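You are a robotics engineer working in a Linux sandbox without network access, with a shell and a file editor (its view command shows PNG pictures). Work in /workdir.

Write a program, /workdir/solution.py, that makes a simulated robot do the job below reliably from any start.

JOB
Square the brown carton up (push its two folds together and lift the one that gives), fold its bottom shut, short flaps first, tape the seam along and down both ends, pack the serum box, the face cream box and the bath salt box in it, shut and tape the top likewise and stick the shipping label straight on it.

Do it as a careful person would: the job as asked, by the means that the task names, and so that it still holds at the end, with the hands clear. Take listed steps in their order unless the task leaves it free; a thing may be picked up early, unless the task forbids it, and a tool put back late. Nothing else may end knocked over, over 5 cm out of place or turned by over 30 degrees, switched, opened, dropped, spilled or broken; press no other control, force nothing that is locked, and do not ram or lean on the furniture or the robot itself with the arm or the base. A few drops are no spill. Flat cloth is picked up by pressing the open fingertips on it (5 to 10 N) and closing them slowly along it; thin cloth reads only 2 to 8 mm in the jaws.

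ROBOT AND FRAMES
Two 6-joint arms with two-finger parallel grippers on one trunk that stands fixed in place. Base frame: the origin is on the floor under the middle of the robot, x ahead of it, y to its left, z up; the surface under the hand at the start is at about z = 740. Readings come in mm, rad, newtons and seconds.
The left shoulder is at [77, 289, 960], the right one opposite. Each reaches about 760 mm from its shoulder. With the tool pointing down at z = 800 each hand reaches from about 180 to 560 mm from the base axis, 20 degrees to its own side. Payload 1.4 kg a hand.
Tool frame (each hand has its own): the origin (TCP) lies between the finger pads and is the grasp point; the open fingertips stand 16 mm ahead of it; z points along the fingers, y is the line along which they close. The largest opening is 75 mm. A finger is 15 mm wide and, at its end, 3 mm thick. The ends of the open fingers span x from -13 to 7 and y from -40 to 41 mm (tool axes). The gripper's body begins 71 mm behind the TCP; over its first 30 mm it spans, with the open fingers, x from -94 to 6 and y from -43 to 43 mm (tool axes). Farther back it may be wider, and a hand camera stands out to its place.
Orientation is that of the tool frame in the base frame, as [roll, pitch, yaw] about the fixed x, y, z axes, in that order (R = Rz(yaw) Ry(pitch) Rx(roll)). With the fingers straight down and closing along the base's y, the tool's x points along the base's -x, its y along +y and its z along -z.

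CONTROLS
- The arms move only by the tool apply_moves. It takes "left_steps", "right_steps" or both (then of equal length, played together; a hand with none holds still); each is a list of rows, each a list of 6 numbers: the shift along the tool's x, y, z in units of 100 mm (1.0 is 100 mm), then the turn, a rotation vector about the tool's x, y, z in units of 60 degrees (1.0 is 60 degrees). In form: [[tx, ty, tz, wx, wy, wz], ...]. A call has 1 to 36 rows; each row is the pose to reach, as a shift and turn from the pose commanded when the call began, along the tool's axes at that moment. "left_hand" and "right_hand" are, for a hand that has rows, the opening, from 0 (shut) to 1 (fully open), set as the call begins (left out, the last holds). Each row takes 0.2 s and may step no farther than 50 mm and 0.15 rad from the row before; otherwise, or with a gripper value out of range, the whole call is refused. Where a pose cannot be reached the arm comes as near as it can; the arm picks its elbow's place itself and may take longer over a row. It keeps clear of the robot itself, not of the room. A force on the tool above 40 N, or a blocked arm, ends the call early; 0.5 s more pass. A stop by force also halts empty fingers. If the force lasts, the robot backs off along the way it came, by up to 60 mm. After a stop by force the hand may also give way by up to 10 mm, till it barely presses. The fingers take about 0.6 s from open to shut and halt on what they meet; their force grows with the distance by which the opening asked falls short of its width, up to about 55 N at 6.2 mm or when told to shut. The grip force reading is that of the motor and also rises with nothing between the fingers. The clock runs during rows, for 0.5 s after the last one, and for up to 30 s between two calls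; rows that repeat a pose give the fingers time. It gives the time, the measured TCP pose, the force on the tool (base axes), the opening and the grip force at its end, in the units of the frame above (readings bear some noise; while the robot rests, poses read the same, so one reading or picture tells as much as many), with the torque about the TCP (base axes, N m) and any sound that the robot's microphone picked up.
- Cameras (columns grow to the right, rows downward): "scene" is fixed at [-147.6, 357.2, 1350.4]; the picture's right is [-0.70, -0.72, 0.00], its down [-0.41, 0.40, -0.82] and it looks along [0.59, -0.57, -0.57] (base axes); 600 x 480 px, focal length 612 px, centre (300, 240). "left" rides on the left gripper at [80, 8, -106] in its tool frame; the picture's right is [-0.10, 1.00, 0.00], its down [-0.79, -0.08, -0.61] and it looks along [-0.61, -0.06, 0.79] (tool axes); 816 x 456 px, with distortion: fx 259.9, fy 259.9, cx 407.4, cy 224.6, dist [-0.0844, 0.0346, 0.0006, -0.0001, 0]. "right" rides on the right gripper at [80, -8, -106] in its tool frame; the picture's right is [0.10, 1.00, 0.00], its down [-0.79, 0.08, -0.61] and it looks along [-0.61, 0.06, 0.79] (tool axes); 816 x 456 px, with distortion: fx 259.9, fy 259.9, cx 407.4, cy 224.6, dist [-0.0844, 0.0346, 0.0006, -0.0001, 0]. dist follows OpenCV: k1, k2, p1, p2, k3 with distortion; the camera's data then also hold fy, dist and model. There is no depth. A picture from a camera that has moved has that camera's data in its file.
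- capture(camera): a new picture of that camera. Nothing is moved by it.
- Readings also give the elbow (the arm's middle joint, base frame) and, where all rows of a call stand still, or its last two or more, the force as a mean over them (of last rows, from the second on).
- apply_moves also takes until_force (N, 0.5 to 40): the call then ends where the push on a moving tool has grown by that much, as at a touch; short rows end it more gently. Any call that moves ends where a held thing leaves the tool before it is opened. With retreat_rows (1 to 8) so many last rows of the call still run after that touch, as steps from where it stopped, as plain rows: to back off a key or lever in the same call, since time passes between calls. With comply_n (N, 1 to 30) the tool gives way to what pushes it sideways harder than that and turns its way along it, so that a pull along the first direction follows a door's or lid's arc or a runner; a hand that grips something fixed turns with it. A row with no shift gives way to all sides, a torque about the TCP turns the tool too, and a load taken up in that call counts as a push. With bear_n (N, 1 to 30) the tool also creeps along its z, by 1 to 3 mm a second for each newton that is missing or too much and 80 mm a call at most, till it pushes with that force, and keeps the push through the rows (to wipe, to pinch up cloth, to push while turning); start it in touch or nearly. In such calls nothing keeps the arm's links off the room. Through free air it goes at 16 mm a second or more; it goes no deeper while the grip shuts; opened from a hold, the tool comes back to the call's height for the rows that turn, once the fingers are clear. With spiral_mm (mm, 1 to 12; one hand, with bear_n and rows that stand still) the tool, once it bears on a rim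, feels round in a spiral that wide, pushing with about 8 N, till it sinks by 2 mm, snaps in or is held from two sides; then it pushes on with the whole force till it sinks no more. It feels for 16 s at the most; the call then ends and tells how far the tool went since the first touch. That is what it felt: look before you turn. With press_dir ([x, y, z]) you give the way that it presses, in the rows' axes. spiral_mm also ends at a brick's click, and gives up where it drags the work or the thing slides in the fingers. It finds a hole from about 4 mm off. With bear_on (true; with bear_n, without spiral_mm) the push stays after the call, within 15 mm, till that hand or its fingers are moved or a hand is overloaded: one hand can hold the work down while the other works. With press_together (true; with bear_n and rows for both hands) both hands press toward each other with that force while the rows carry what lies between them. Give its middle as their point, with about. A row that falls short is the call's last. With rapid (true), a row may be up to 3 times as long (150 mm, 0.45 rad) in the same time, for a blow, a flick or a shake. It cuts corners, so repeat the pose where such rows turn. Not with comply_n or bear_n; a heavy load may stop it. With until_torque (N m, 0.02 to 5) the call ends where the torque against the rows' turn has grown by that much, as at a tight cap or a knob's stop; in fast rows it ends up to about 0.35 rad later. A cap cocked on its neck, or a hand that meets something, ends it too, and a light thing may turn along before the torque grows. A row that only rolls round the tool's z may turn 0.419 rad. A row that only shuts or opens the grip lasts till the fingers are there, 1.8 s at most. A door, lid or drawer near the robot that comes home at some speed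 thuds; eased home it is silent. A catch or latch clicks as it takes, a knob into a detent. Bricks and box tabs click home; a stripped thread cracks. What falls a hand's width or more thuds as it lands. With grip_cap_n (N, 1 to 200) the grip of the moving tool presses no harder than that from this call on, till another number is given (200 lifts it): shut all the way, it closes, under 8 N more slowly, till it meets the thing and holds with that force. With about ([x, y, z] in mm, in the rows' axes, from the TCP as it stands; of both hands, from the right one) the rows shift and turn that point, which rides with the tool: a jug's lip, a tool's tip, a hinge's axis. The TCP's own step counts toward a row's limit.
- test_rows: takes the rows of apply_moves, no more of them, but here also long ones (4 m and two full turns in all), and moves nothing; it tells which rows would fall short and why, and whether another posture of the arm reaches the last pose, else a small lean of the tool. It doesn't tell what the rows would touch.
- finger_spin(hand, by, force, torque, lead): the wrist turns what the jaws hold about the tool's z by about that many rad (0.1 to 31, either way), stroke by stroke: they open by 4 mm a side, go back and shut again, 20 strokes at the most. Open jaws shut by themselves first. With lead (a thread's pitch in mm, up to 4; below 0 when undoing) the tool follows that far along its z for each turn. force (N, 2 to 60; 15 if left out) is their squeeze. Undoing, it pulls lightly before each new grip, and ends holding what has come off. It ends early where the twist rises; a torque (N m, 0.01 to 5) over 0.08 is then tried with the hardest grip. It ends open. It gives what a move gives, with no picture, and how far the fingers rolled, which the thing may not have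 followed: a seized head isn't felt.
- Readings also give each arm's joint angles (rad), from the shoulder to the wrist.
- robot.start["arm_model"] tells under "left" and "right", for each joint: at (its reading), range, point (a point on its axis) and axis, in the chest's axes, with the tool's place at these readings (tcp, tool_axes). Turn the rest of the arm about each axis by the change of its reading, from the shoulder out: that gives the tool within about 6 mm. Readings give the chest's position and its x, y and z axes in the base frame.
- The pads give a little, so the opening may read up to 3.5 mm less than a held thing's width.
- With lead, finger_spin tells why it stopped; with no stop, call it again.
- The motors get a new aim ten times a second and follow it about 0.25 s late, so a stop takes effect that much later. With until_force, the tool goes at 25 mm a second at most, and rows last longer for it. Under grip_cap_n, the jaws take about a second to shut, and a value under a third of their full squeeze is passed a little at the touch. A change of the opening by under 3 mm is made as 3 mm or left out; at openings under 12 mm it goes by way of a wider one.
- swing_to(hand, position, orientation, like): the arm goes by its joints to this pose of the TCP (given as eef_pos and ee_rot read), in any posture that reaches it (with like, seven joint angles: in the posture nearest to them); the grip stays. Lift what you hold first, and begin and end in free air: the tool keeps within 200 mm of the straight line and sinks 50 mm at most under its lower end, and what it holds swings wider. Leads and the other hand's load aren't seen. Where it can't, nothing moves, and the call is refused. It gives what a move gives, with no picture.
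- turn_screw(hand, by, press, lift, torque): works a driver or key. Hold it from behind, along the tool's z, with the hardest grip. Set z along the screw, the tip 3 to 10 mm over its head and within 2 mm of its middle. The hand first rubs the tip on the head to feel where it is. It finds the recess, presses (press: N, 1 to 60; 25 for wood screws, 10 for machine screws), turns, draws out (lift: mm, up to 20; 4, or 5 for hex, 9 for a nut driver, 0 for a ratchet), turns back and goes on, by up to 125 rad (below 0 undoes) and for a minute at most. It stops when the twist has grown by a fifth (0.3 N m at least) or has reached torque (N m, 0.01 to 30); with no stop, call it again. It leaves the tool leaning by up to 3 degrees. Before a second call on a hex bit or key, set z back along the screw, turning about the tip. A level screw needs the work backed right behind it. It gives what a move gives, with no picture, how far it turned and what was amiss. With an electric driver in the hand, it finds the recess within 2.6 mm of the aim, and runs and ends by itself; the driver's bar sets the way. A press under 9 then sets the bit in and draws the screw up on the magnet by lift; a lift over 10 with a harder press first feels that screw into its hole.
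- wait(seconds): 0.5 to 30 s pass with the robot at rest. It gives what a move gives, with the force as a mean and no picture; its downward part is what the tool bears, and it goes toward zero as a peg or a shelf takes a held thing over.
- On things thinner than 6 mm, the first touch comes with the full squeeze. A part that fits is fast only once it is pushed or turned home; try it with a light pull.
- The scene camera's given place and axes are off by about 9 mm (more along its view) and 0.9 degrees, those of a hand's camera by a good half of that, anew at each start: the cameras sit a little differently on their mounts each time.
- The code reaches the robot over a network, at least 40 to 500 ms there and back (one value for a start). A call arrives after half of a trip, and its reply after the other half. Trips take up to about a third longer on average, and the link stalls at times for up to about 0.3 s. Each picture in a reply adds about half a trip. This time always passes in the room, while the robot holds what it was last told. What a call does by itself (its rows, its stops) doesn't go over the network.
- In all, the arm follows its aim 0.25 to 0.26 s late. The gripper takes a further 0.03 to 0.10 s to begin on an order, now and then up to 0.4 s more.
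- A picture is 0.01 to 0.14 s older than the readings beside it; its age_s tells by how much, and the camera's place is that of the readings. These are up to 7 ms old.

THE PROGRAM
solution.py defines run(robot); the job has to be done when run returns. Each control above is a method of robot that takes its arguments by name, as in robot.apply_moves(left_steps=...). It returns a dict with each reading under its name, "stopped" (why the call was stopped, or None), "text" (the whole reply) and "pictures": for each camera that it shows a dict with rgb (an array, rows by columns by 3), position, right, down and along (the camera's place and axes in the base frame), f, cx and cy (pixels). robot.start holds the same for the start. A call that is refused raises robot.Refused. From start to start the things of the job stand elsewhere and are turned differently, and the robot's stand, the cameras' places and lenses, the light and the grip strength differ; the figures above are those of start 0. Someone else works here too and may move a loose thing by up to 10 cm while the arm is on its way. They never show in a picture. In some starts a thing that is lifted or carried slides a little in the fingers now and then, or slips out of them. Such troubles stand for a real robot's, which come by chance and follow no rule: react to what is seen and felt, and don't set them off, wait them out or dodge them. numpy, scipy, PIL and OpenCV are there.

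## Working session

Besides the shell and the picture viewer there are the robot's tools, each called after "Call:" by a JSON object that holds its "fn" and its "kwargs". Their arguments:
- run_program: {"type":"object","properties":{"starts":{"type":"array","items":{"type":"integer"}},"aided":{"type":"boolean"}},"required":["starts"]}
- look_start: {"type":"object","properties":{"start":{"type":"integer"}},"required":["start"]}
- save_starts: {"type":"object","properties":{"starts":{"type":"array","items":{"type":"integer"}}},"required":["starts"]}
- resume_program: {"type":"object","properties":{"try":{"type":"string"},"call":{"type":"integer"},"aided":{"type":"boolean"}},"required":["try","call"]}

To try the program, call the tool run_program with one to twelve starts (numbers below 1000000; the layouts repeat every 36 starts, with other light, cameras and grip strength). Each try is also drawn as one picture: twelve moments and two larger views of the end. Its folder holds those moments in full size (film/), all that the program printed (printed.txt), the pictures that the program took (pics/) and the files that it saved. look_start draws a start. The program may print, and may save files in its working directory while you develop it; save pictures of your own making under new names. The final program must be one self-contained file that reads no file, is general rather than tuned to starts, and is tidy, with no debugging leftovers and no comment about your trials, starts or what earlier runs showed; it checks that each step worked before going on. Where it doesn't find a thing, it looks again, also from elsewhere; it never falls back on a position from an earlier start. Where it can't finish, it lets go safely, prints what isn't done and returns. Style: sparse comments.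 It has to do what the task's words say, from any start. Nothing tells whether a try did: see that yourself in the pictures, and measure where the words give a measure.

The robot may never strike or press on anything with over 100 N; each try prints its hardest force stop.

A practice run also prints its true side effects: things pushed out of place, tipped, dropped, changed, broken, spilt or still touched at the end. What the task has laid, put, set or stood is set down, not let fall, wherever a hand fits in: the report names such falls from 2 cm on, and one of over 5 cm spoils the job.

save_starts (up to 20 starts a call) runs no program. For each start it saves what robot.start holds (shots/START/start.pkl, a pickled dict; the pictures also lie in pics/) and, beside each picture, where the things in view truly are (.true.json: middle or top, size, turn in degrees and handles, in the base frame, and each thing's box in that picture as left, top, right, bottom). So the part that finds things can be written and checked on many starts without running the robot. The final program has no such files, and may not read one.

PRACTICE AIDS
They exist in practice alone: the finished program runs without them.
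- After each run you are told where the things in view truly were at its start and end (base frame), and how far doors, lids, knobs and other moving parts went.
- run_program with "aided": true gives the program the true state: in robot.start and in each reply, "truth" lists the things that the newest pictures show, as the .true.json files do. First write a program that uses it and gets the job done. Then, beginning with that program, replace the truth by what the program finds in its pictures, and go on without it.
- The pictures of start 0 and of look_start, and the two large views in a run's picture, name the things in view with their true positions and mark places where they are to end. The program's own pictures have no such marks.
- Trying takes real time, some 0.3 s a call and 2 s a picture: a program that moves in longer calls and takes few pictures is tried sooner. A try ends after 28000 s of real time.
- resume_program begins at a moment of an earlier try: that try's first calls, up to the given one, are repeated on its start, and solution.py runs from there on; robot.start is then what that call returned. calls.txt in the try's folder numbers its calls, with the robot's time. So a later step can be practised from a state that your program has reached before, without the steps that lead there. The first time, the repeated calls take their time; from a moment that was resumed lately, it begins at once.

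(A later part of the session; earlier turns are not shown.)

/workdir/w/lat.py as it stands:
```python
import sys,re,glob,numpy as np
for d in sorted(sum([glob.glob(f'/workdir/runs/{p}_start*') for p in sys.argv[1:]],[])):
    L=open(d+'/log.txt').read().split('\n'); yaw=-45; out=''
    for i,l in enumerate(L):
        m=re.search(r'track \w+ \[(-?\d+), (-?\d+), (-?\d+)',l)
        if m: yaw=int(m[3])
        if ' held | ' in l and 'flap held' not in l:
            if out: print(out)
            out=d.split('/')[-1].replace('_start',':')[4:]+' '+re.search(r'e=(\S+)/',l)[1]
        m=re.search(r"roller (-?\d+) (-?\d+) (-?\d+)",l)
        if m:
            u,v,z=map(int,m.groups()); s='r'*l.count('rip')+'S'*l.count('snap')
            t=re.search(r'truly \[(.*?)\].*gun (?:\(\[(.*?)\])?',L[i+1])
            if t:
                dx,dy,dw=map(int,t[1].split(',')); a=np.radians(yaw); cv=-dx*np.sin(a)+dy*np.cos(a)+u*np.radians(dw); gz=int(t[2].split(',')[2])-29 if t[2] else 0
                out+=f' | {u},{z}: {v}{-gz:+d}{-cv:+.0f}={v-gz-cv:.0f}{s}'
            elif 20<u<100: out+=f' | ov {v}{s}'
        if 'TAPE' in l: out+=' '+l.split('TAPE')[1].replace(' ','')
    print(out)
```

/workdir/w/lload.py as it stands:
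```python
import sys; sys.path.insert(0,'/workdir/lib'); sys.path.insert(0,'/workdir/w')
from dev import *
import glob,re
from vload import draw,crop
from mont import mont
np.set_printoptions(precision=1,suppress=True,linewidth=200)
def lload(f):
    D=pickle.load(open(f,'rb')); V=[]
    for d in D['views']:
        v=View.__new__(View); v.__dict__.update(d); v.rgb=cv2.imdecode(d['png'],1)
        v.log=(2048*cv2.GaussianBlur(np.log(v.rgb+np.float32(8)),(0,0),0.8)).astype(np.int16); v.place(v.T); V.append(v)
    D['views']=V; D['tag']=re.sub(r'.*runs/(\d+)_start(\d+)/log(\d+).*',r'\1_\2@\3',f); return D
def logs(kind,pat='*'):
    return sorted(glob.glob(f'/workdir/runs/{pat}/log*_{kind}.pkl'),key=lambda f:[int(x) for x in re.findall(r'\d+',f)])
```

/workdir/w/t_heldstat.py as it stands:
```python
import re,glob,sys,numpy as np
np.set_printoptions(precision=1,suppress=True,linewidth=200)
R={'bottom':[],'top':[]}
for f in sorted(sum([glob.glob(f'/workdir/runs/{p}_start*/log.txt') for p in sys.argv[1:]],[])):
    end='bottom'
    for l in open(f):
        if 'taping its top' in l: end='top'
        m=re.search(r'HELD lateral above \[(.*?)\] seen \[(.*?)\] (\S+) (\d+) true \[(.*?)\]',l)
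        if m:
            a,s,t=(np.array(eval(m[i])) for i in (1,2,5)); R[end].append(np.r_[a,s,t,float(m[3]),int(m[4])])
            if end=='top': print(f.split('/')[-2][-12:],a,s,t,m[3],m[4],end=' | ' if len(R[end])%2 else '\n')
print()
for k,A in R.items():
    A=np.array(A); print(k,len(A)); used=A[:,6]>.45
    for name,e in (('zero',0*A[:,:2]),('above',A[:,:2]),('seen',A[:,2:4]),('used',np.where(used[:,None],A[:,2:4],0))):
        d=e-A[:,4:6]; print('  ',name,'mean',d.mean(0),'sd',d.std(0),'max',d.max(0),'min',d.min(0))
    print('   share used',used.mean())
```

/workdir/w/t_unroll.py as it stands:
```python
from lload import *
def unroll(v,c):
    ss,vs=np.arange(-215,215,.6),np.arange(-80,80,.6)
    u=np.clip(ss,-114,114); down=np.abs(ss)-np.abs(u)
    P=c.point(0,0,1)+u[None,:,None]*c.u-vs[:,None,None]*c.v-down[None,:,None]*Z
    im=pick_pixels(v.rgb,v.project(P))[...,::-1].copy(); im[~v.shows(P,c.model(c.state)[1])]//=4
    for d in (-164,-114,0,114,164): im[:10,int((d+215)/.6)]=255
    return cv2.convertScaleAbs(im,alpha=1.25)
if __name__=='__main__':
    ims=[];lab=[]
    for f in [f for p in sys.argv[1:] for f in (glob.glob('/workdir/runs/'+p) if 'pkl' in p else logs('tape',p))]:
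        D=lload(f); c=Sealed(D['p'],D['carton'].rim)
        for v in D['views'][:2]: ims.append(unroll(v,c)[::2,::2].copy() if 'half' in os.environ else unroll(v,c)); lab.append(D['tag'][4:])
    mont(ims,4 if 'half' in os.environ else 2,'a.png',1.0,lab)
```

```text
calls 445 t 1006.4 truth used | 0 | MOVED the face cream box has moved | done

start 1012: the program ran to its end; ended at 823 s after 414 calls; force stops 0; side effects: none; picture: runs/113_start1012/film.png
truly, at the start (base frame, mm): brown carton middle [407.0, -317.0, 742.0], turned -90.0 degrees; serum box middle [255.0, -20.0, 759.0], turned -150.0 degrees; brown carton inside top [362.0, -317.0, 818.0], turned -90.0 degrees; face cream box middle [351.0, 81.0, 760.0], turned -93.0 degrees; bath salt box middle [383.0, -69.0, 756.0], turned -45.0 degrees; shipping label middle [523.0, -61.0, 815.0], turned -92.0 degrees; brown carton left bottom flap middle [322.0, -282.0, 748.0], turned to 0.0 degrees (shut 90.0, open 0.0); brown carton front bottom flap middle [318.0, -317.0, 742.0], turned to 0.0 degrees (shut 90.0, open 0.0); brown carton left wall middle [407.0, -282.0, 748.0], turned to 2.0 degrees (shut 90.0, open 0.0); brown carton back bottom flap middle [319.0, -467.0, 751.0], turned to 0.0 degrees (shut 90.0, open 0.0); brown carton left top flap middle [492.0, -282.0, 748.0], turned to 0.0 degrees (shut 90.0, open 0.0); brown carton back wall middle [407.0, -467.0, 751.0], turned to 178.0 degrees (shut 90.0, open 0.0); brown carton front top flap middle [496.0, -317.0, 742.0], turned to 0.0 degrees (shut 90.0, open 0.0); brown carton right bottom flap middle [323.0, -502.0, 744.0], turned to -0.0 degrees (shut 90.0, open 0.0); brown carton right wall middle [408.0,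 -502.0, 744.0], turned to 2.0 degrees (shut 90.0, open 0.0); brown carton back top flap middle [496.0, -467.0, 751.0], turned to 0.0 degrees (shut 90.0, open 0.0)
truly, at the end (base frame, mm): brown carton middle [517.0, -213.0, 792.0], turned -44.0 degrees; shipping label middle [495.0, -241.0, 845.0], turned -135.0 degrees; brown carton back top flap middle [442.0, -300.0, 843.0], turned to 90.4 degrees (shut 90.0, open 0.0); brown carton back wall middle [415.0, -327.0, 792.0], turned to 92.6 degrees (shut 90.0, open 0.0); brown carton left top flap middle [414.0, -217.0, 837.0], turned to 93.8 degrees (shut 90.0, open 0.0); brown carton right top flap middle [518.0, -323.0, 834.0], turned to 97.3 degrees (shut 90.0, open 0.0); brown carton front top flap middle [491.0, -240.0, 843.0], turned to 90.4 degrees (shut 90.0, open 0.0); brown carton left wall middle [386.0, -192.0, 792.0], turned to 87.4 degrees (shut 90.0, open 0.0); brown carton right wall middle [546.0, -348.0, 792.0], turned to 87.4 degrees (shut 90.0, open 0.0); red tape gun middle [367.0, -629.0, 769.0], turned -29.0 degrees; face oil bottle middle [600.0, 455.0, 777.0], turned -90.0 degrees; wrapped face soap middle [595.0, 540.0, 759.0], turned -90.0 degrees; pink pyjama shorts middle [621.0, 234.0, 781.0], its own corners (two of the hem, then the upper outer ends) [[577.0, 249.0, 745.0], [585.0, 138.0, 746.0], [698.0, 134.0, 745.0], [720.0, 263.0, 747.0]], the middle of its top edge [649.0, 168.0, 745.0], 17% lying open; washing basket middle [625.0, 214.0, 780.0], turned -90.0 degrees; balm stick middle [600.0, 620.0, 767.0], turned -90.0 degrees; label feeder middle [549.0, -62.0, 777.0], turned -92.0 degrees
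truly, parts that move: brown carton left bottom flap turns from 90 (shut) to 0 (open) degrees: 0 at the start, 0 to 161.4 on the way, 89.7 at the end; brown carton front bottom flap turns from 90 (shut) to 0 (open) degrees: 0 at the start, -11.6 to 90.3 on the way, 90 at the end; brown carton left wall turns from 90 (shut) to 0 (open) degrees: 2 at the start, 2 to 135 on the way, 87.4 at the end; brown carton back bottom flap turns from 90 (shut) to 0 (open) degrees: 0 at the start, -27.9 to 90.3 on the way, 90 at the end; brown carton left top flap turns from 90 (shut) to 0 (open) degrees: 0 at the start, -15.3 to 160.1 on the way, 93.8 at the end; brown carton back wall turns from 90 (shut) to 0 (open) degrees: 178 at the start, 45 to 178 on the way, 92.6 at the end; brown carton front top flap turns from 90 (shut) to 0 (open) degrees: 0 at the start, -12.3 to 90.4 on the way, 90.4 at the end; brown carton right bottom flap turns from 90 (shut) to 0 (open) degrees: -0 at the start, -0 to 162.9 on the way, 89.7 at the end
calls 414 t 822.6 truth used | 0 | MOVED the bath salt box has moved | done

start 1014: the program ran to its end; ended at 935 s after 420 calls; force stops 0; side effects: none; picture: runs/113_start1014/film.png
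truly, at the start (base frame, mm): brown carton middle [420.0, -288.0, 742.0], turned -68.0 degrees; serum box middle [251.0, -30.0, 759.0], turned -71.0 degrees; brown carton inside top [378.0, -305.0, 818.0], turned -68.0 degrees; face cream box middle [363.0, 91.0, 760.0], turned -85.0 degrees; bath salt box middle [391.0, -33.0, 756.0], turned -39.0 degrees; shipping label middle [528.0, -23.0, 815.0], turned -90.0 degrees; brown carton left bottom flap middle [328.0, -287.0, 748.0], turned to 0.0 degrees (shut 90.0, open 0.0); brown carton front bottom flap middle [337.0, -321.0, 742.0], turned to 0.0 degrees (shut 90.0, open 0.0); brown carton left wall middle [407.0, -256.0, 748.0], turned to 2.0 degrees (shut 90.0, open 0.0); brown carton back bottom flap middle [393.0, -460.0, 751.0], turned to 0.0 degrees (shut 90.0, open 0.0); brown carton back wall middle [475.0, -427.0, 751.0], turned to 178.0 degrees (shut 90.0, open 0.0); brown carton left top flap middle [486.0, -224.0, 748.0], turned to 0.0 degrees (shut 90.0, open 0.0); brown carton front top flap middle [502.0, -255.0, 742.0], turned to 0.0 degrees (shut 90.0, open 0.0); brown carton back top flap middle [558.0, -394.0, 751.0], turned to 0.0 degrees (shut 90.0, open 0.0); face oil bottle middle [600.0, 455.0, 777.0], turned -90.0 degrees; red tape gun middle [435.0, -605.0, 769.0], turned -14.0 degrees
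truly, at the end (base frame, mm): brown carton middle [530.0, -203.0, 792.0], turned -46.0 degrees; shipping label middle [508.0, -231.0, 845.0], turned -137.0 degrees; brown carton back top flap middle [451.0, -288.0, 843.0], turned to 90.2 degrees (shut 90.0, open 0.0); brown carton back wall middle [423.0, -314.0, 792.0], turned to 92.4 degrees (shut 90.0, open 0.0); brown carton left top flap middle [426.0, -205.0, 839.0], turned to 90.0 degrees (shut 90.0, open 0.0); brown carton right top flap middle [527.0, -313.0, 839.0], turned to 90.0 degrees (shut 90.0, open 0.0); brown carton front top flap middle [502.0, -230.0, 843.0], turned to 90.3 degrees (shut 90.0, open 0.0); brown carton left wall middle [399.0, -178.0, 792.0], turned to 87.6 degrees (shut 90.0, open 0.0); brown carton right wall middle [554.0, -339.0, 792.0], turned to 87.6 degrees (shut 90.0, open 0.0); red tape gun middle [428.0, -604.0, 769.0], turned -16.0 degrees; face oil bottle middle [600.0, 455.0, 777.0], turned -90.0 degrees; wrapped face soap middle [595.0, 540.0, 759.0], turned -90.0 degrees; pink pyjama shorts middle [621.0, 234.0, 781.0], its own corners (two of the hem, then the upper outer ends) [[577.0, 249.0, 745.0], [585.0, 138.0, 746.0], [698.0, 134.0, 745.0], [720.0, 263.0, 747.0]], the middle of its top edge [649.0, 168.0, 745.0], 17% lying open; washing basket middle [625.0, 214.0, 780.0], turned -90.0 degrees; balm stick middle [600.0, 620.0, 767.0], turned -90.0 degrees
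truly, parts that move: brown carton left bottom flap turns from 90 (shut) to 0 (open) degrees: 0 at the start, -0.1 to 161.9 on the way, 89.7 at the end; brown carton front bottom flap turns from 90 (shut) to 0 (open) degrees: 0 at the start, -14.1 to 90.3 on the way, 90 at the end; brown carton left wall turns from 90 (shut) to 0 (open) degrees: 2 at the start, 2 to 135 on the way, 87.6 at the end; brown carton back bottom flap turns from 90 (shut) to 0 (open) degrees: 0 at the start, -29.9 to 90.3 on the way, 90 at the end; brown carton back wall turns from 90 (shut) to 0 (open) degrees: 178 at the start, 45 to 178 on the way, 92.4 at the end; brown carton left top flap turns from 90 (shut) to 0 (open) degrees: 0 at the start, -13.8 to 161.3 on the way, 90 at the end; brown carton front top flap turns from 90 (shut) to 0 (open) degrees: 0 at the start, -18.2 to 90.3 on the way, 90.3 at the end; brown carton back top flap turns from 90 (shut) to 0 (open) degrees: 0 at the start, -12.8 to 90.3 on the way, 90.2 at the end
calls 420 t 935.3 truth used | 0 | MOVED the bath salt box has moved | done

start 1023: the program ran to its end; ended at 963 s after 445 calls; force stops 0; side effects: none; picture: runs/113_start1023/film.png
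truly, at the start (base frame, mm): brown carton middle [573.0, -269.0, 742.0], turned -117.0 degrees; serum box middle [420.0, 46.0, 759.0], turned 167.0 degrees; brown carton inside top [534.0, -249.0, 818.0], turned -117.0 degrees; face cream box middle [557.0, 139.0, 760.0], turned -95.0 degrees; bath salt box middle [538.0, -18.0, 756.0], turned -118.0 degrees; shipping label middle [670.0, -7.0, 815.0], turned -94.0 degrees; brown carton front bottom flap middle [494.0, -229.0, 742.0], turned to 0.0 degrees (shut 90.0, open 0.0); brown carton back bottom flap middle [426.0, -362.0, 751.0], turned to 0.0 degrees (shut 90.0, open 0.0); brown carton left bottom flap middle [514.0, -199.0, 748.0], turned to 0.0 degrees (shut 90.0, open 0.0); brown carton right bottom flap middle [413.0, -395.0, 744.0], turned to -0.0 degrees (shut 90.0, open 0.0); brown carton back wall middle [505.0, -403.0, 751.0], turned to 178.0 degrees (shut 90.0, open 0.0); brown carton left wall middle [589.0, -238.0, 748.0], turned to 2.0 degrees (shut 90.0, open 0.0)
truly, at the end (base frame, mm): brown carton middle [532.0, -180.0, 792.0], turned -47.0 degrees; shipping label middle [508.0, -213.0, 845.0], turned -137.0 degrees; brown carton back top flap middle [450.0, -263.0, 843.0], turned to 90.4 degrees (shut 90.0, open 0.0); brown carton back wall middle [422.0, -289.0, 792.0], turned to 91.7 degrees (shut 90.0, open 0.0); brown carton left top flap middle [427.0, -180.0, 836.0], turned to 94.4 degrees (shut 90.0, open 0.0); brown carton right top flap middle [527.0, -289.0, 836.0], turned to 94.6 degrees (shut 90.0, open 0.0); brown carton front top flap middle [504.0, -207.0, 843.0], turned to 90.5 degrees (shut 90.0, open 0.0); brown carton left wall middle [401.0, -153.0, 792.0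], turned to 88.3 degrees (shut 90.0, open 0.0); brown carton right wall middle [553.0, -316.0, 792.0], turned to 88.3 degrees (shut 90.0, open 0.0); red tape gun middle [571.0, -620.0, 769.0], turned -12.0 degrees
truly, parts that move: brown carton front bottom flap turns from 90 (shut) to 0 (open) degrees: 0 at the start, -12.1 to 90.3 on the way, 90.1 at the end; brown carton back bottom flap turns from 90 (shut) to 0 (open) degrees: 0 at the start, -26 to 90.3 on the way, 90 at the end; brown carton left bottom flap turns from 90 (shut) to 0 (open) degrees: 0 at the start, 0 to 160.5 on the way, 89.7 at the end; brown carton right bottom flap turns from 90 (shut) to 0 (open) degrees: -0 at the start, -0 to 161.2 on the way, 89.7 at the end; brown carton back wall turns from 90 (shut) to 0 (open) degrees: 178 at the start, 45 to 178 on the way, 91.7 at the end; brown carton left wall turns from 90 (shut) to 0 (open) degrees: 2 at the start, 2 to 135 on the way, 88.3 at the end; brown carton back top flap turns from 90 (shut) to 0 (open) degrees: 0 at the start, -12.1 to 90.5 on the way, 90.4 at the end; brown carton front top flap turns from 90 (shut) to 0 (open) degrees: 0 at the start, -14.3 to 90.5 on the way, 90.5 at the end
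calls 445 t 963.0 truth used | 0 | done

start 1031: the program ran to its end; ended at 893 s after 433 calls; force stops 0; side effects: none; picture: runs/113_start1031/film.png
truly, at the start (base frame, mm): brown carton middle [335.0, -254.0, 742.0], turned -57.0 degrees; serum box middle [238.0, 44.0, 759.0], turned -89.0 degrees; brown carton inside top [298.0, -278.0, 818.0], turned -57.0 degrees; face cream box middle [399.0, 90.0, 760.0], turned -87.0 degrees; bath salt box middle [406.0, -37.0, 756.0], turned 45.0 degrees; shipping label middle [530.0, -1.0, 815.0], turned -69.0 degrees; brown carton left bottom flap middle [245.0, -271.0, 748.0], turned to 0.0 degrees (shut 90.0, open 0.0); brown carton front bottom flap middle [260.0, -302.0, 742.0], turned to 0.0 degrees (shut 90.0, open 0.0); brown carton left wall middle [316.0, -225.0, 748.0], turned to 2.0 degrees (shut 90.0, open 0.0); brown carton left top flap middle [387.0, -179.0, 748.0], turned to 0.0 degrees (shut 90.0, open 0.0); brown carton back bottom flap middle [341.0, -428.0, 751.0], turned to 0.0 degrees (shut 90.0, open 0.0); brown carton front top flap middle [410.0, -206.0, 742.0], turned to 0.0 degrees (shut 90.0, open 0.0); brown carton back wall middle [416.0, -380.0, 751.0], turned to 178.0 degrees (shut 90.0, open 0.0); brown carton back top flap middle [491.0, -332.0, 751.0], turned to 0.0 degrees (shut 90.0, open 0.0); face oil bottle middle [600.0, 455.0, 777.0], turned -90.0 degrees; wrapped face soap middle [595.0, 540.0, 759.0], turned -90.0 degrees
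truly, at the end (base frame, mm): brown carton middle [537.0, -178.0, 792.0], turned -46.0 degrees; shipping label middle [517.0, -205.0, 845.0], turned -136.0 degrees; brown carton back top flap middle [459.0, -263.0, 843.0], turned to 90.2 degrees (shut 90.0, open 0.0); brown carton back wall middle [432.0, -290.0, 792.0], turned to 92.6 degrees (shut 90.0, open 0.0); brown carton left top flap middle [434.0, -180.0, 839.0], turned to 90.0 degrees (shut 90.0, open 0.0); brown carton right top flap middle [535.0, -288.0, 839.0], turned to 90.0 degrees (shut 90.0, open 0.0); brown carton front top flap middle [510.0, -205.0, 843.0], turned to 90.3 degrees (shut 90.0, open 0.0); brown carton left wall middle [406.0, -154.0, 792.0], turned to 87.4 degrees (shut 90.0, open 0.0); brown carton right wall middle [563.0, -314.0, 792.0], turned to 87.4 degrees (shut 90.0, open 0.0); face oil bottle middle [600.0, 455.0, 777.0], turned -90.0 degrees; wrapped face soap middle [595.0, 540.0, 759.0], turned -90.0 degrees; pink pyjama shorts middle [621.0, 234.0, 781.0], its own corners (two of the hem, then the upper outer ends) [[577.0, 249.0, 745.0], [585.0, 138.0, 746.0], [698.0, 134.0, 745.0], [720.0, 263.0, 747.0]], the middle of its top edge [649.0, 168.0, 745.0], 17% lying open; red tape gun middle [413.0, -700.0, 769.0], turned -1.0 degrees; washing basket middle [625.0, 214.0, 780.0], turned -90.0 degrees; balm stick middle [600.0, 620.0, 767.0], turned -90.0 degrees
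truly, parts that move: brown carton left bottom flap turns from 90 (shut) to 0 (open) degrees: 0 at the start, 0 to 159.8 on the way, 89.8 at the end; brown carton front bottom flap turns from 90 (shut) to 0 (open) degrees: 0 at the start, -13 to 90.4 on the way, 90 at the end; brown carton left wall turns from 90 (shut) to 0 (open) degrees: 2 at the start, 2 to 135 on the way, 87.4 at the end; brown carton left top flap turns from 90 (shut) to 0 (open) degrees: 0 at the start, -13.9 to 160.7 on the way, 90 at the end; brown carton back bottom flap turns from 90 (shut) to 0 (open) degrees: 0 at the start, -32.4 to 90.5 on the way, 90 at the end; brown carton front top flap turns from 90 (shut) to 0 (open) degrees: 0 at the start, -19.6 to 90.3 on the way, 90.3 at the end; brown carton back wall turns from 90 (shut) to 0 (open) degrees: 178 at the start, 45 to 178 on the way, 92.6 at the end; brown carton back top flap turns from 90 (shut) to 0 (open) degrees: 0 at the start, -12.4 to 90.3 on the way, 90.2 at the end
calls 433 t 893.1 truth used | 0 | done

start 1037: the program ran to its end; ended at 966 s after 442 calls; force stops 0; side effects: none; picture: runs/113_start1037/film.png
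truly, at the start (base frame, mm): brown carton middle [424.0, -235.0, 742.0], turned -103.0 degrees; serum box middle [252.0, 80.0, 759.0], turned -102.0 degrees; brown carton inside top [381.0, -225.0, 818.0], turned -103.0 degrees; face cream box middle [345.0, 141.0, 760.0], turned -85.0 degrees; bath salt box middle [397.0, 18.0, 756.0], turned -70.0 degrees; shipping label middle [500.0, 3.0, 815.0], turned -75.0 degrees; brown carton front bottom flap middle [338.0, -215.0, 742.0], turned to 0.0 degrees (shut 90.0, open 0.0); brown carton left bottom flap middle [350.0, -181.0, 748.0], turned to 0.0 degrees (shut 90.0, open 0.0); brown carton back bottom flap middle [304.0, -361.0, 751.0], turned to 0.0 degrees (shut 90.0, open 0.0); brown carton left wall middle [432.0, -200.0, 748.0], turned to 2.0 degrees (shut 90.0, open 0.0); brown carton back wall middle [390.0, -381.0, 751.0], turned to 178.0 degrees (shut 90.0, open 0.0); brown carton front top flap middle [511.0, -255.0, 742.0], turned to 0.0 degrees (shut 90.0, open 0.0); brown carton left top flap middle [515.0, -220.0, 748.0], turned to 0.0 degrees (shut 90.0, open 0.0); brown carton back top flap middle [477.0, -401.0, 751.0], turned to 0.0 degrees (shut 90.0, open 0.0); face oil bottle middle [600.0, 505.0, 777.0], turned -90.0 degrees; label feeder middle [526.0, 10.0, 777.0], turned -75.0 degrees
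truly, at the end (base frame, mm): brown carton middle [521.0, -203.0, 792.0], turned -52.0 degrees; shipping label middle [492.0, -226.0, 845.0], turned -143.0 degrees; brown carton back top flap middle [431.0, -275.0, 843.0], turned to 90.2 degrees (shut 90.0, open 0.0); brown carton back wall middle [400.0, -299.0, 792.0], turned to 90.9 degrees (shut 90.0, open 0.0); brown carton right top flap middle [505.0, -309.0, 839.0], turned to 90.0 degrees (shut 90.0, open 0.0); brown carton left top flap middle [416.0, -192.0, 839.0], turned to 90.0 degrees (shut 90.0, open 0.0); brown carton front top flap middle [490.0, -226.0, 843.0], turned to 90.3 degrees (shut 90.0, open 0.0); brown carton right wall middle [529.0, -339.0, 792.0], turned to 89.1 degrees (shut 90.0, open 0.0); brown carton left wall middle [392.0, -162.0, 792.0], turned to 89.1 degrees (shut 90.0, open 0.0); red tape gun middle [369.0, -593.0, 769.0], turned 3.0 degrees; face oil bottle middle [600.0, 505.0, 777.0], turned -90.0 degrees; pink pyjama shorts middle [621.0, 284.0, 781.0], its own corners (two of the hem, then the upper outer ends) [[577.0, 299.0, 745.0], [585.0, 188.0, 746.0], [698.0, 184.0, 745.0], [720.0, 313.0, 747.0]], the middle of its top edge [649.0, 218.0, 745.0], 17% lying open; washing basket middle [625.0, 264.0, 780.0], turned -90.0 degrees; wrapped face soap middle [595.0, 590.0, 759.0], turned -90.0 degrees
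truly, parts that move: brown carton front bottom flap turns from 90 (shut) to 0 (open) degrees: 0 at the start, -12.1 to 90.6 on the way, 90.2 at the end; brown carton left bottom flap turns from 90 (shut) to 0 (open) degrees: 0 at the start, 0 to 160.4 on the way, 89.8 at the end; brown carton back bottom flap turns from 90 (shut) to 0 (open) degrees: 0 at the start, -30.7 to 90.7 on the way, 90 at the end; brown carton left wall turns from 90 (shut) to 0 (open) degrees: 2 at the start, 2 to 135 on the way, 89.1 at the end; brown carton back wall turns from 90 (shut) to 0 (open) degrees: 178 at the start, 45 to 178 on the way, 90.9 at the end; brown carton front top flap turns from 90 (shut) to 0 (open) degrees: 0 at the start, -11.6 to 90.3 on the way, 90.3 at the end; brown carton left top flap turns from 90 (shut) to 0 (open) degrees: 0 at the start, -14.5 to 158.4 on the way, 90 at the end; brown carton back top flap turns from 90 (shut) to 0 (open) degrees: 0 at the start, -13.3 to 90.3 on the way, 90.2 at the end
calls 442 t 966.2 truth used | 0 | RETRY the tape does not take | MOVED the bath salt box had to be slid | done

start 1034: the program ran to its end; ended at 898 s after 440 calls; force stops 0; side effects: none; picture: runs/113_start1034/film.png
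truly, at the start (base frame, mm): brown carton middle [494.0, -244.0, 742.0], turned -115.0 degrees; serum box middle [356.0, 18.0, 759.0], turned -82.0 degrees; brown carton inside top [454.0, -225.0, 818.0], turned -115.0 degrees; face cream box middle [460.0, 133.0, 760.0], turned -89.0 degrees; bath salt box middle [448.0, -8.0, 756.0], turned -114.0 degrees; shipping label middle [639.0, -12.0, 815.0], turned -82.0 degrees; brown carton back bottom flap middle [350.0, -342.0, 751.0], turned to 0.0 degrees (shut 90.0, open 0.0); brown carton front bottom flap middle [414.0, -207.0, 742.0], turned to 0.0 degrees (shut 90.0, open 0.0); brown carton left bottom flap middle [432.0, -176.0, 748.0], turned to 0.0 degrees (shut 90.0, open 0.0); brown carton right bottom flap middle [339.0, -376.0, 744.0], turned to -0.0 degrees (shut 90.0, open 0.0); brown carton back wall middle [431.0, -380.0, 751.0], turned to 178.0 degrees (shut 90.0, open 0.0); brown carton left wall middle [509.0, -213.0, 748.0], turned to 2.0 degrees (shut 90.0, open 0.0); brown carton right wall middle [416.0, -412.0, 744.0], turned to 2.0 degrees (shut 90.0, open 0.0); brown carton back top flap middle [511.0, -418.0, 751.0], turned to 0.0 degrees (shut 90.0, open 0.0); brown carton front top flap middle [575.0, -282.0, 742.0], turned to 0.0 degrees (shut 90.0, open 0.0); brown carton left top flap middle [586.0, -249.0, 748.0], turned to 0.0 degrees (shut 90.0, open 0.0)
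truly, at the end (base frame, mm): brown carton middle [535.0, -159.0, 792.0], turned -45.0 degrees; shipping label middle [512.0, -185.0, 845.0], turned -131.0 degrees; brown carton back top flap middle [457.0, -244.0, 843.0], turned to 90.3 degrees (shut 90.0, open 0.0); brown carton back wall middle [430.0, -271.0, 792.0], turned to 92.3 degrees (shut 90.0, open 0.0); brown carton left top flap middle [432.0, -162.0, 839.0], turned to 90.0 degrees (shut 90.0, open 0.0); brown carton right top flap middle [533.0, -268.0, 838.0], turned to 91.5 degrees (shut 90.0, open 0.0); brown carton front top flap middle [508.0, -186.0, 843.0], turned to 90.3 degrees (shut 90.0, open 0.0); brown carton left wall middle [404.0, -136.0, 792.0], turned to 87.7 degrees (shut 90.0, open 0.0); brown carton right wall middle [561.0, -295.0, 792.0], turned to 87.7 degrees (shut 90.0, open 0.0); red tape gun middle [527.0, -555.0, 769.0], turned 11.0 degrees
truly, parts that move: brown carton back bottom flap turns from 90 (shut) to 0 (open) degrees: 0 at the start, -30.8 to 90.4 on the way, 90 at the end; brown carton front bottom flap turns from 90 (shut) to 0 (open) degrees: 0 at the start, -12.3 to 90.4 on the way, 90 at the end; brown carton left bottom flap turns from 90 (shut) to 0 (open) degrees: 0 at the start, 0 to 161.9 on the way, 89.7 at the end; brown carton right bottom flap turns from 90 (shut) to 0 (open) degrees: -0 at the start, -0 to 160.6 on the way, 89.9 at the end; brown carton back wall turns from 90 (shut) to 0 (open) degrees: 178 at the start, 45 to 178 on the way, 92.3 at the end; brown carton left wall turns from 90 (shut) to 0 (open) degrees: 2 at the start, 2 to 135 on the way, 87.7 at the end; brown carton right wall turns from 90 (shut) to 0 (open) degrees: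 2 at the start, 2 to 135 on the way, 87.7 at the end; brown carton back top flap turns from 90 (shut) to 0 (open) degrees: 0 at the start, -12 to 90.4 on the way, 90.3 at the end
calls 440 t 897.9 truth used | 0 | RETRY stopped in row 3 (left hand): the held thing left the tool; the  | done

start 1010: the program ran to its end; ended at 899 s after 423 calls; force stops 0; side effects: none; picture: runs/113_start1010/film.png
truly, at the start (base frame, mm): brown carton middle [474.0, -281.0, 742.0], turned -90.0 degrees; serum box middle [347.0, 15.0, 759.0], turned -178.0 degrees; brown carton inside top [429.0, -282.0, 818.0], turned -90.0 degrees; face cream box middle [414.0, 85.0, 760.0], turned -91.0 degrees; bath salt box middle [430.0, -63.0, 756.0], turned -22.0 degrees; shipping label middle [582.0, -28.0, 815.0], turned -109.0 degrees; brown carton left bottom flap middle [389.0, -247.0, 748.0], turned to 0.0 degrees (shut 90.0, open 0.0); brown carton front bottom flap middle [385.0, -282.0, 742.0], turned to 0.0 degrees (shut 90.0, open 0.0); brown carton left wall middle [474.0, -246.0, 748.0], turned to 2.0 degrees (shut 90.0, open 0.0); brown carton back bottom flap middle [386.0, -432.0, 751.0], turned to 0.0 degrees (shut 90.0, open 0.0); brown carton left top flap middle [559.0, -246.0, 748.0], turned to 0.0 degrees (shut 90.0, open 0.0); brown carton back wall middle [475.0, -431.0, 751.0], turned to 178.0 degrees (shut 90.0, open 0.0); brown carton front top flap middle [563.0, -281.0, 742.0], turned to 0.0 degrees (shut 90.0, open 0.0); face oil bottle middle [650.0, 455.0, 777.0], turned -90.0 degrees; brown carton back top flap middle [563.0, -431.0, 751.0], turned to 0.0 degrees (shut 90.0, open 0.0); wrapped face soap middle [645.0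, 540.0, 759.0], turned -90.0 degrees
truly, at the end (base frame, mm): brown carton middle [550.0, -177.0, 792.0], turned -46.0 degrees; shipping label middle [524.0, -206.0, 845.0], turned -136.0 degrees; brown carton back top flap middle [471.0, -261.0, 843.0], turned to 90.4 degrees (shut 90.0, open 0.0); brown carton back wall middle [444.0, -288.0, 792.0], turned to 92.2 degrees (shut 90.0, open 0.0); brown carton left top flap middle [446.0, -179.0, 836.0], turned to 94.8 degrees (shut 90.0, open 0.0); brown carton right top flap middle [547.0, -286.0, 836.0], turned to 94.6 degrees (shut 90.0, open 0.0); brown carton front top flap middle [523.0, -203.0, 843.0], turned to 90.4 degrees (shut 90.0, open 0.0); brown carton left wall middle [419.0, -152.0, 792.0], turned to 87.8 degrees (shut 90.0, open 0.0); brown carton right wall middle [575.0, -313.0, 792.0], turned to 87.8 degrees (shut 90.0, open 0.0); red tape gun middle [446.0, -614.0, 769.0], turned 13.0 degrees; face oil bottle middle [650.0, 455.0, 777.0], turned -90.0 degrees; wrapped face soap middle [645.0, 540.0, 759.0], turned -90.0 degrees; pink pyjama shorts middle [671.0, 234.0, 781.0], its own corners (two of the hem, then the upper outer ends) [[627.0, 249.0, 745.0], [635.0, 138.0, 746.0], [748.0, 134.0, 745.0], [770.0, 263.0, 747.0]], the middle of its top edge [699.0, 168.0, 745.0], 17% lying open
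truly, parts that move: brown carton left bottom flap turns from 90 (shut) to 0 (open) degrees: 0 at the start, 0 to 155.6 on the way, 89.7 at the end; brown carton front bottom flap turns from 90 (shut) to 0 (open) degrees: 0 at the start, -14.1 to 90.3 on the way, 90 at the end; brown carton left wall turns from 90 (shut) to 0 (open) degrees: 2 at the start, 2 to 135 on the way, 87.8 at the end; brown carton back bottom flap turns from 90 (shut) to 0 (open) degrees: 0 at the start, -29.9 to 90.3 on the way, 90 at the end; brown carton left top flap turns from 90 (shut) to 0 (open) degrees: 0 at the start, -14.8 to 161.5 on the way, 94.8 at the end; brown carton back wall turns from 90 (shut) to 0 (open) degrees: 178 at the start, 45 to 178 on the way, 92.2 at the end; brown carton front top flap turns from 90 (shut) to 0 (open) degrees: 0 at the start, -12.8 to 90.4 on the way, 90.4 at the end; brown carton back top flap turns from 90 (shut) to 0 (open) degrees: 0 at the start, -12.8 to 90.5 on the way, 90.4 at the end
calls 423 t 898.8 truth used | 0 | done

start 1019: the program ran to its end; ended at 962 s after 429 calls; force stops 0; side effects: none; picture: runs/113_start1019/film.png
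truly, at the start (base frame, mm): brown carton middle [468.0, -340.0, 742.0], turned -116.0 degrees; serum box middle [324.0, 59.0, 759.0], turned 73.0 degrees; brown carton inside top [427.0, -321.0, 818.0], turned -116.0 degrees; face cream box middle [434.0, 89.0, 760.0], turned -93.0 degrees; bath salt box middle [380.0, -77.0, 756.0], turned 102.0 degrees; shipping label middle [607.0, -38.0, 815.0], turned -77.0 degrees; brown carton front bottom flap middle [387.0, -302.0, 742.0], turned to 0.0 degrees (shut 90.0, open 0.0); brown carton left bottom flap middle [406.0, -272.0, 748.0], turned to 0.0 degrees (shut 90.0, open 0.0); brown carton back bottom flap middle [323.0, -437.0, 751.0], turned to 0.0 degrees (shut 90.0, open 0.0); brown carton left wall middle [483.0, -308.0, 748.0], turned to 2.0 degrees (shut 90.0, open 0.0); brown carton right bottom flap middle [311.0, -470.0, 744.0], turned to -0.0 degrees (shut 90.0, open 0.0); brown carton back wall middle [403.0, -475.0, 751.0], turned to 178.0 degrees (shut 90.0, open 0.0); brown carton left top flap middle [559.0, -345.0, 748.0], turned to 0.0 degrees (shut 90.0, open 0.0); brown carton front top flap middle [548.0, -378.0, 742.0], turned to 0.0 degrees (shut 90.0, open 0.0); brown carton back top flap middle [483.0, -514.0, 751.0], turned to 0.0 degrees (shut 90.0, open 0.0); face oil bottle middle [650.0, 455.0, 777.0], turned -90.0 degrees
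truly, at the end (base frame, mm): brown carton middle [544.0, -188.0, 792.0], turned -49.0 degrees; shipping label middle [517.0, -218.0, 845.0], turned -136.0 degrees; brown carton back top flap middle [459.0, -266.0, 843.0], turned to 90.5 degrees (shut 90.0, open 0.0); brown carton back wall middle [431.0, -292.0, 792.0], turned to 91.3 degrees (shut 90.0, open 0.0); brown carton left top flap middle [439.0, -184.0, 837.0], turned to 92.8 degrees (shut 90.0, open 0.0); brown carton front top flap middle [515.0, -213.0, 843.0], turned to 90.4 degrees (shut 90.0, open 0.0); brown carton left wall middle [413.0, -156.0, 792.0], turned to 88.7 degrees (shut 90.0, open 0.0); brown carton right wall middle [561.0, -324.0, 792.0], turned to 88.7 degrees (shut 90.0, open 0.0); face oil bottle middle [650.0, 455.0, 777.0], turned -90.0 degrees; red tape gun middle [501.0, -687.0, 769.0], turned 16.0 degrees; wrapped face soap middle [645.0, 540.0, 759.0], turned -90.0 degrees; pink pyjama shorts middle [671.0, 234.0, 781.0], its own corners (two of the hem, then the upper outer ends) [[627.0, 249.0, 745.0], [635.0, 138.0, 746.0], [748.0, 134.0, 745.0], [770.0, 263.0, 747.0]], the middle of its top edge [699.0, 168.0, 745.0], 17% lying open
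truly, parts that move: brown carton front bottom flap turns from 90 (shut) to 0 (open) degrees: 0 at the start, -13.9 to 90.3 on the way, 90.1 at the end; brown carton left bottom flap turns from 90 (shut) to 0 (open) degrees: 0 at the start, 0 to 161.1 on the way, 89.7 at the end; brown carton back bottom flap turns from 90 (shut) to 0 (open) degrees: 0 at the start, -24 to 90.3 on the way, 90.1 at the end; brown carton left wall turns from 90 (shut) to 0 (open) degrees: 2 at the start, 2 to 135 on the way, 88.7 at the end; brown carton right bottom flap turns from 90 (shut) to 0 (open) degrees: -0 at the start, -0 to 163.1 on the way, 89.8 at the end; brown carton back wall turns from 90 (shut) to 0 (open) degrees: 178 at the start, 45 to 178 on the way, 91.3 at the end; brown carton left top flap turns from 90 (shut) to 0 (open) degrees: 0 at the start, -14.6 to 157.2 on the way, 92.8 at the end; brown carton front top flap turns from 90 (shut) to 0 (open) degrees: 0 at the start, -15.5 to 90.4 on the way, 90.4 at the end
calls 429 t 962.3 truth used | 0 | done

start 1041: the program ran to its end; ended at 952 s after 410 calls; force stops 0; side effects: none; picture: runs/113_start1041/film.png
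truly, at the start (base frame, mm): brown carton middle [509.0, -225.0, 742.0], turned -91.0 degrees; serum box middle [397.0, 84.0, 759.0], turned -86.0 degrees; brown carton inside top [464.0, -224.0, 818.0], turned -91.0 degrees; face cream box middle [478.0, 129.0, 760.0], turned -97.0 degrees; bath salt box middle [499.0, -6.0, 756.0], turned -122.0 degrees; shipping label middle [676.0, 68.0, 815.0], turned -94.0 degrees; brown carton left bottom flap middle [425.0, -188.0, 748.0], turned to 0.0 degrees (shut 90.0, open 0.0); brown carton front bottom flap middle [420.0, -223.0, 742.0], turned to 0.0 degrees (shut 90.0, open 0.0); brown carton left wall middle [510.0, -190.0, 748.0], turned to 2.0 degrees (shut 90.0, open 0.0); brown carton back bottom flap middle [418.0, -373.0, 751.0], turned to 0.0 degrees (shut 90.0, open 0.0); brown carton back wall middle [507.0, -375.0, 751.0], turned to 178.0 degrees (shut 90.0, open 0.0); brown carton left top flap middle [594.0, -191.0, 748.0], turned to 0.0 degrees (shut 90.0, open 0.0); brown carton front top flap middle [598.0, -226.0, 742.0], turned to 0.0 degrees (shut 90.0, open 0.0); brown carton back top flap middle [596.0, -376.0, 751.0], turned to 0.0 degrees (shut 90.0, open 0.0)
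truly, at the end (base frame, mm): brown carton middle [523.0, -183.0, 792.0], turned -46.0 degrees; shipping label middle [493.0, -212.0, 845.0], turned -138.0 degrees; brown carton back top flap middle [443.0, -267.0, 843.0], turned to 90.3 degrees (shut 90.0, open 0.0); brown carton back wall middle [416.0, -293.0, 792.0], turned to 92.1 degrees (shut 90.0, open 0.0); brown carton left top flap middle [419.0, -184.0, 839.0], turned to 90.0 degrees (shut 90.0, open 0.0); brown carton right top flap middle [520.0, -292.0, 839.0], turned to 90.0 degrees (shut 90.0, open 0.0); brown carton front top flap middle [495.0, -209.0, 843.0], turned to 90.3 degrees (shut 90.0, open 0.0); brown carton left wall middle [391.0, -158.0, 792.0], turned to 87.9 degrees (shut 90.0, open 0.0); brown carton right wall middle [547.0, -318.0, 792.0], turned to 87.9 degrees (shut 90.0, open 0.0); red tape gun middle [557.0, -610.0, 769.0], turned -10.0 degrees
truly, parts that move: brown carton left bottom flap turns from 90 (shut) to 0 (open) degrees: 0 at the start, 0 to 162.7 on the way, 89.7 at the end; brown carton front bottom flap turns from 90 (shut) to 0 (open) degrees: 0 at the start, -11.6 to 90.5 on the way, 90.2 at the end; brown carton left wall turns from 90 (shut) to 0 (open) degrees: 2 at the start, 2 to 135 on the way, 87.9 at the end; brown carton back bottom flap turns from 90 (shut) to 0 (open) degrees: 0 at the start, -14.5 to 90.5 on the way, 90 at the end; brown carton back wall turns from 90 (shut) to 0 (open) degrees: 178 at the start, 45 to 178 on the way, 92.1 at the end; brown carton left top flap turns from 90 (shut) to 0 (open) degrees: 0 at the start, -15.2 to 160.6 on the way, 90 at the end; brown carton front top flap turns from 90 (shut) to 0 (open) degrees: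 0 at the start, -20.7 to 90.3 on the way, 90.3 at the end; brown carton back top flap turns from 90 (shut) to 0 (open) degrees: 0 at the start, -14.2 to 90.3 on the way, 90.3 at the end
calls 410 t 952.3 truth used | 0 | done
```

```bash
cd /workdir; grep -nE "RETRY|failed|MOVED|AGAIN|LIMIT|not done|blocked|thud|Error" runs/113_*/log.txt | sed 's/runs\/113_start//; s/\/log.txt//' | cut -c1-150; python w/lat.py 113 | cut -c1-220; python w/t_heldstat.py 113 | tail -14
```

```text
1010:67:    LIMIT r q4 0.04 5/5 go:296 fold_short:133 short:172
1010:70:    LIMIT r q4 0.02 1/1 travel:365 travel:348 sight:84
1010:180:    LIMIT r q3 0.19 27/27 travel:366 <lambda>:61 approach_carton:154
1012:26:    MOVED the bath salt box has moved
1012:67:    LIMIT r q4 0.02 5/5 go:296 fold_short:133 short:172
1014:26:    MOVED the bath salt box has moved
1019:219:    LIMIT l q3 0.17 8/16 go:296 lay_tape:245 act:288
1031:73:    LIMIT r q4 0.04 6/6 go:296 fold_short:133 short:172
1034:30:    RETRY stopped in row 3 (left hand): the held thing left the tool; the commanded pose is now the measured one
1037:60:    LIMIT r q4 0.0 6/6 go:296 fold_short:133 short:172
1037:94:    RETRY the tape does not take
1037:169:    MOVED the bath salt box had to be slid
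168:64:    LIMIT r q4 0.01 6/6 go:296 fold_short:133 short:172
168:159:    RETRY stopped in row 2 (left hand): the held thing left the tool; the commanded pose is now the measured one
168:227:    LIMIT l q3 0.19 6/19 go:296 lay_tape:245 act:288
174:165:    MOVED the face cream box has moved
1010 [-2,1,-2] | 124,-40: 7-6-2=-1r | ov 8rr | -60,13: 3-3-1=-1rr | -121,-37: 3+0-2=1r [1.0,1.0,1.0]
1010 [-5,2,-2] | 120,-40: 7-4+1=4rrS | ov 2rr | -66,11: -2-3+1=-4r | -125,-37: -5+2+1=-2r [1.0,1.0,1.0]
1012 [-1,-1,0] | 124,-40: 9-7-2=-0r | ov 8rr | -61,11: 2-4-2=-4r | -121,-37: 1+0-0=1r [1.0,1.0,1.0]
1012 [-2,2,-2] | 124,-39: 4-4+1=1rrS | ov 1rr | -64,8: -2-3+1=-4r | -121,-40: -6+1+1=-4r [1.0,1.0,1.0]
1014 [1,-1,-2] | 126,-41: 9-4-3=2r | ov 7rr | -61,13: 4-1-0=3r | -118,-36: 4+0+1=5r [1.0,1.0,1.0]
1014 [-4,-1,-1] | 125,-39: 5-5+3=3rrS | ov 5rr | -63,14: 1-2+3=2r | -124,-39: -1+1+3=3r [1.0,1.0,1.0]
1019 [-2,0,-3] | 125,-39: 9-9-3=-3r | ov 8rr | -61,12: 6-6+0=0r | -120,-38: 4-3+1=2r [1.0,1.0,1.0]
1019 [-5,3,-4] | 125,-39: 4-6-3=-5rrS | ov 1rr | -64,10: 2-3+0=-1r | -120,-37: -3+1-1=-3r [1.0,1.0,0.5]
1023 [-2,2,-2] | 124,-39: 8-6-4=-2r | ov 7rr | -61,12: 3-3-0=-0r | -121,-37: 2+0+1=3r [1.0,1.0,1.0]
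1023 [-3,2,-2] | 121,-39: 6-4+0=2rrS | ov 0rr | -68,10: 1+0+0=1r | -123,-38: -4+3+0=-1r [1.0,1.0,1.0]
1031 [0,1,-1] | 127,-38: 7+4-4=7r | ov 6rr | -63,10: 5+5-4=6r | -116,-39: 0+8-3=5r [1.0,1.0,1.0]
1031 [-1,1,-1] | 124,-39: 4-1+1=4rrS | ov 4rr | -65,11: 0+2+1=3r | -121,-38: -2+5+1=4r [1.0,1.0,1.0]
1034 [0,1,0] | 125,-38: 9-5-1=3r | ov 8rr | -59,11: 1-1-1=-1r | -117,-38: -1+3-1=1r [1.0,1.0,1.0]
1034 [-1,-2,-1] | 123,-37: 8-4-1=3rS | ov 2rr | -61,10: -4-1-1=-6r | -119,-38: -6+2-1=-5r [1.0,1.0,1.0]
1037 [-3,1,-2] | 130,-36: 7+2+4=13 | ov 4 [0.05,0.0,0.0]
1037 [-3,1,-3] | 132,-37: 9+0-11=-2r | ov 6r | -55,11: 3+2-7=-2r | -112,-36: 0+6-6=-0r [1.0,1.0,1.0]
1037 [-7,2,-4] | 124,-39: 5-1+1=5rS | ov -4rr | -61,7: 1+1+1=3r | -118,-40: -5+5+1=1r [1.0,1.0,1.0]
1041 [0,-1,-1] | 125,-40: 6-5-0=1r | ov 7rr | -61,13: 4-3-0=1r | -119,-37: 4-1+1=4rr [1.0,1.0,0.67]
1041 [0,0,0] | 123,-37: 6-4-1=1rrS | ov 2rr | -64,12: 1-2-1=-2r | -122,-39: -3+1-1=-3rr [1.0,1.0,1.0]
168 [-3,0,-3] | 123,-40: 6-3-6=-3r | ov 6rr | -66,11: 6-1-4=1r | -121,-38: 3+1-3=1r [1.0,1.0,1.0]
168 [-3,2,-3] | 122,-37: 4-1-2=1rrS | ov 10r [1.0,1.0,1.0]
170 [1,-2,0] | 123,-38: 10-5+1=6r | ov 8rr | -61,12: 0-3+2=-1r | -119,-36: 0+0+3=3r [1.0,1.0,1.0]
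170 [-2,-2,-1] | 121,-39: 6-5+1=2rrS | ov 4r | -62,12: -2-1+1=-2r | -123,-37: -5+3+1=-1rr [1.0,1.0,1.0]
174 [-2,4,-2] | 125,-38: 8-3-5=-0r | ov 8rr | -58,15: 5-3+1=3r | -120,-36: 4+1+3=8r [1.0,1.0,1.0]
174 [-1,1,-2] | 122,-37: 7-4-2=1rrS | ov 5rr | -65,15: 0-2+1=-1r | -125,-39: -1+1+0=0r [1.0,1.0,1.0]
113_start170 [0 1] [ 1 -1] [-1 -2] 0.69 34 | 113_start174 [2 3] [ 3 11] [-1  3] 0.58 35

bottom 13
   zero mean [0.5 0.5] sd [1.6 1.8] max [5. 5.] min [-2. -3.]
   above mean [1.7 0.9] sd [2.  2.2] max [5. 4.] min [-3. -3.]
   seen mean [-0.6 -2.5] sd [2.8 3.1] max [4. 4.] min [-7. -9.]
   used mean [-0.6 -2.5] sd [2.8 3.1] max [4. 4.] min [-7. -9.]
   share used 1.0
top 12
   zero mean [ 0.1 -0.4] sd [1.4 1.7] max [2. 2.] min [-3. -3.]
   above mean [1.6 1.8] sd [1.5 1.8] max [4. 5.] min [-1. -1.]
   seen mean [1.  2.1] sd [3.1 5.2] max [4. 8.] min [ -8. -10.]
   used mean [1.  2.1] sd [3.1 5.2] max [4. 8.] min [ -8. -10.]
   share used 1.0
```

```bash
cd /workdir/w; half=1 python t_unroll.py '113_start*' 2>&1 | tail -5
```

```text
(no output)
```

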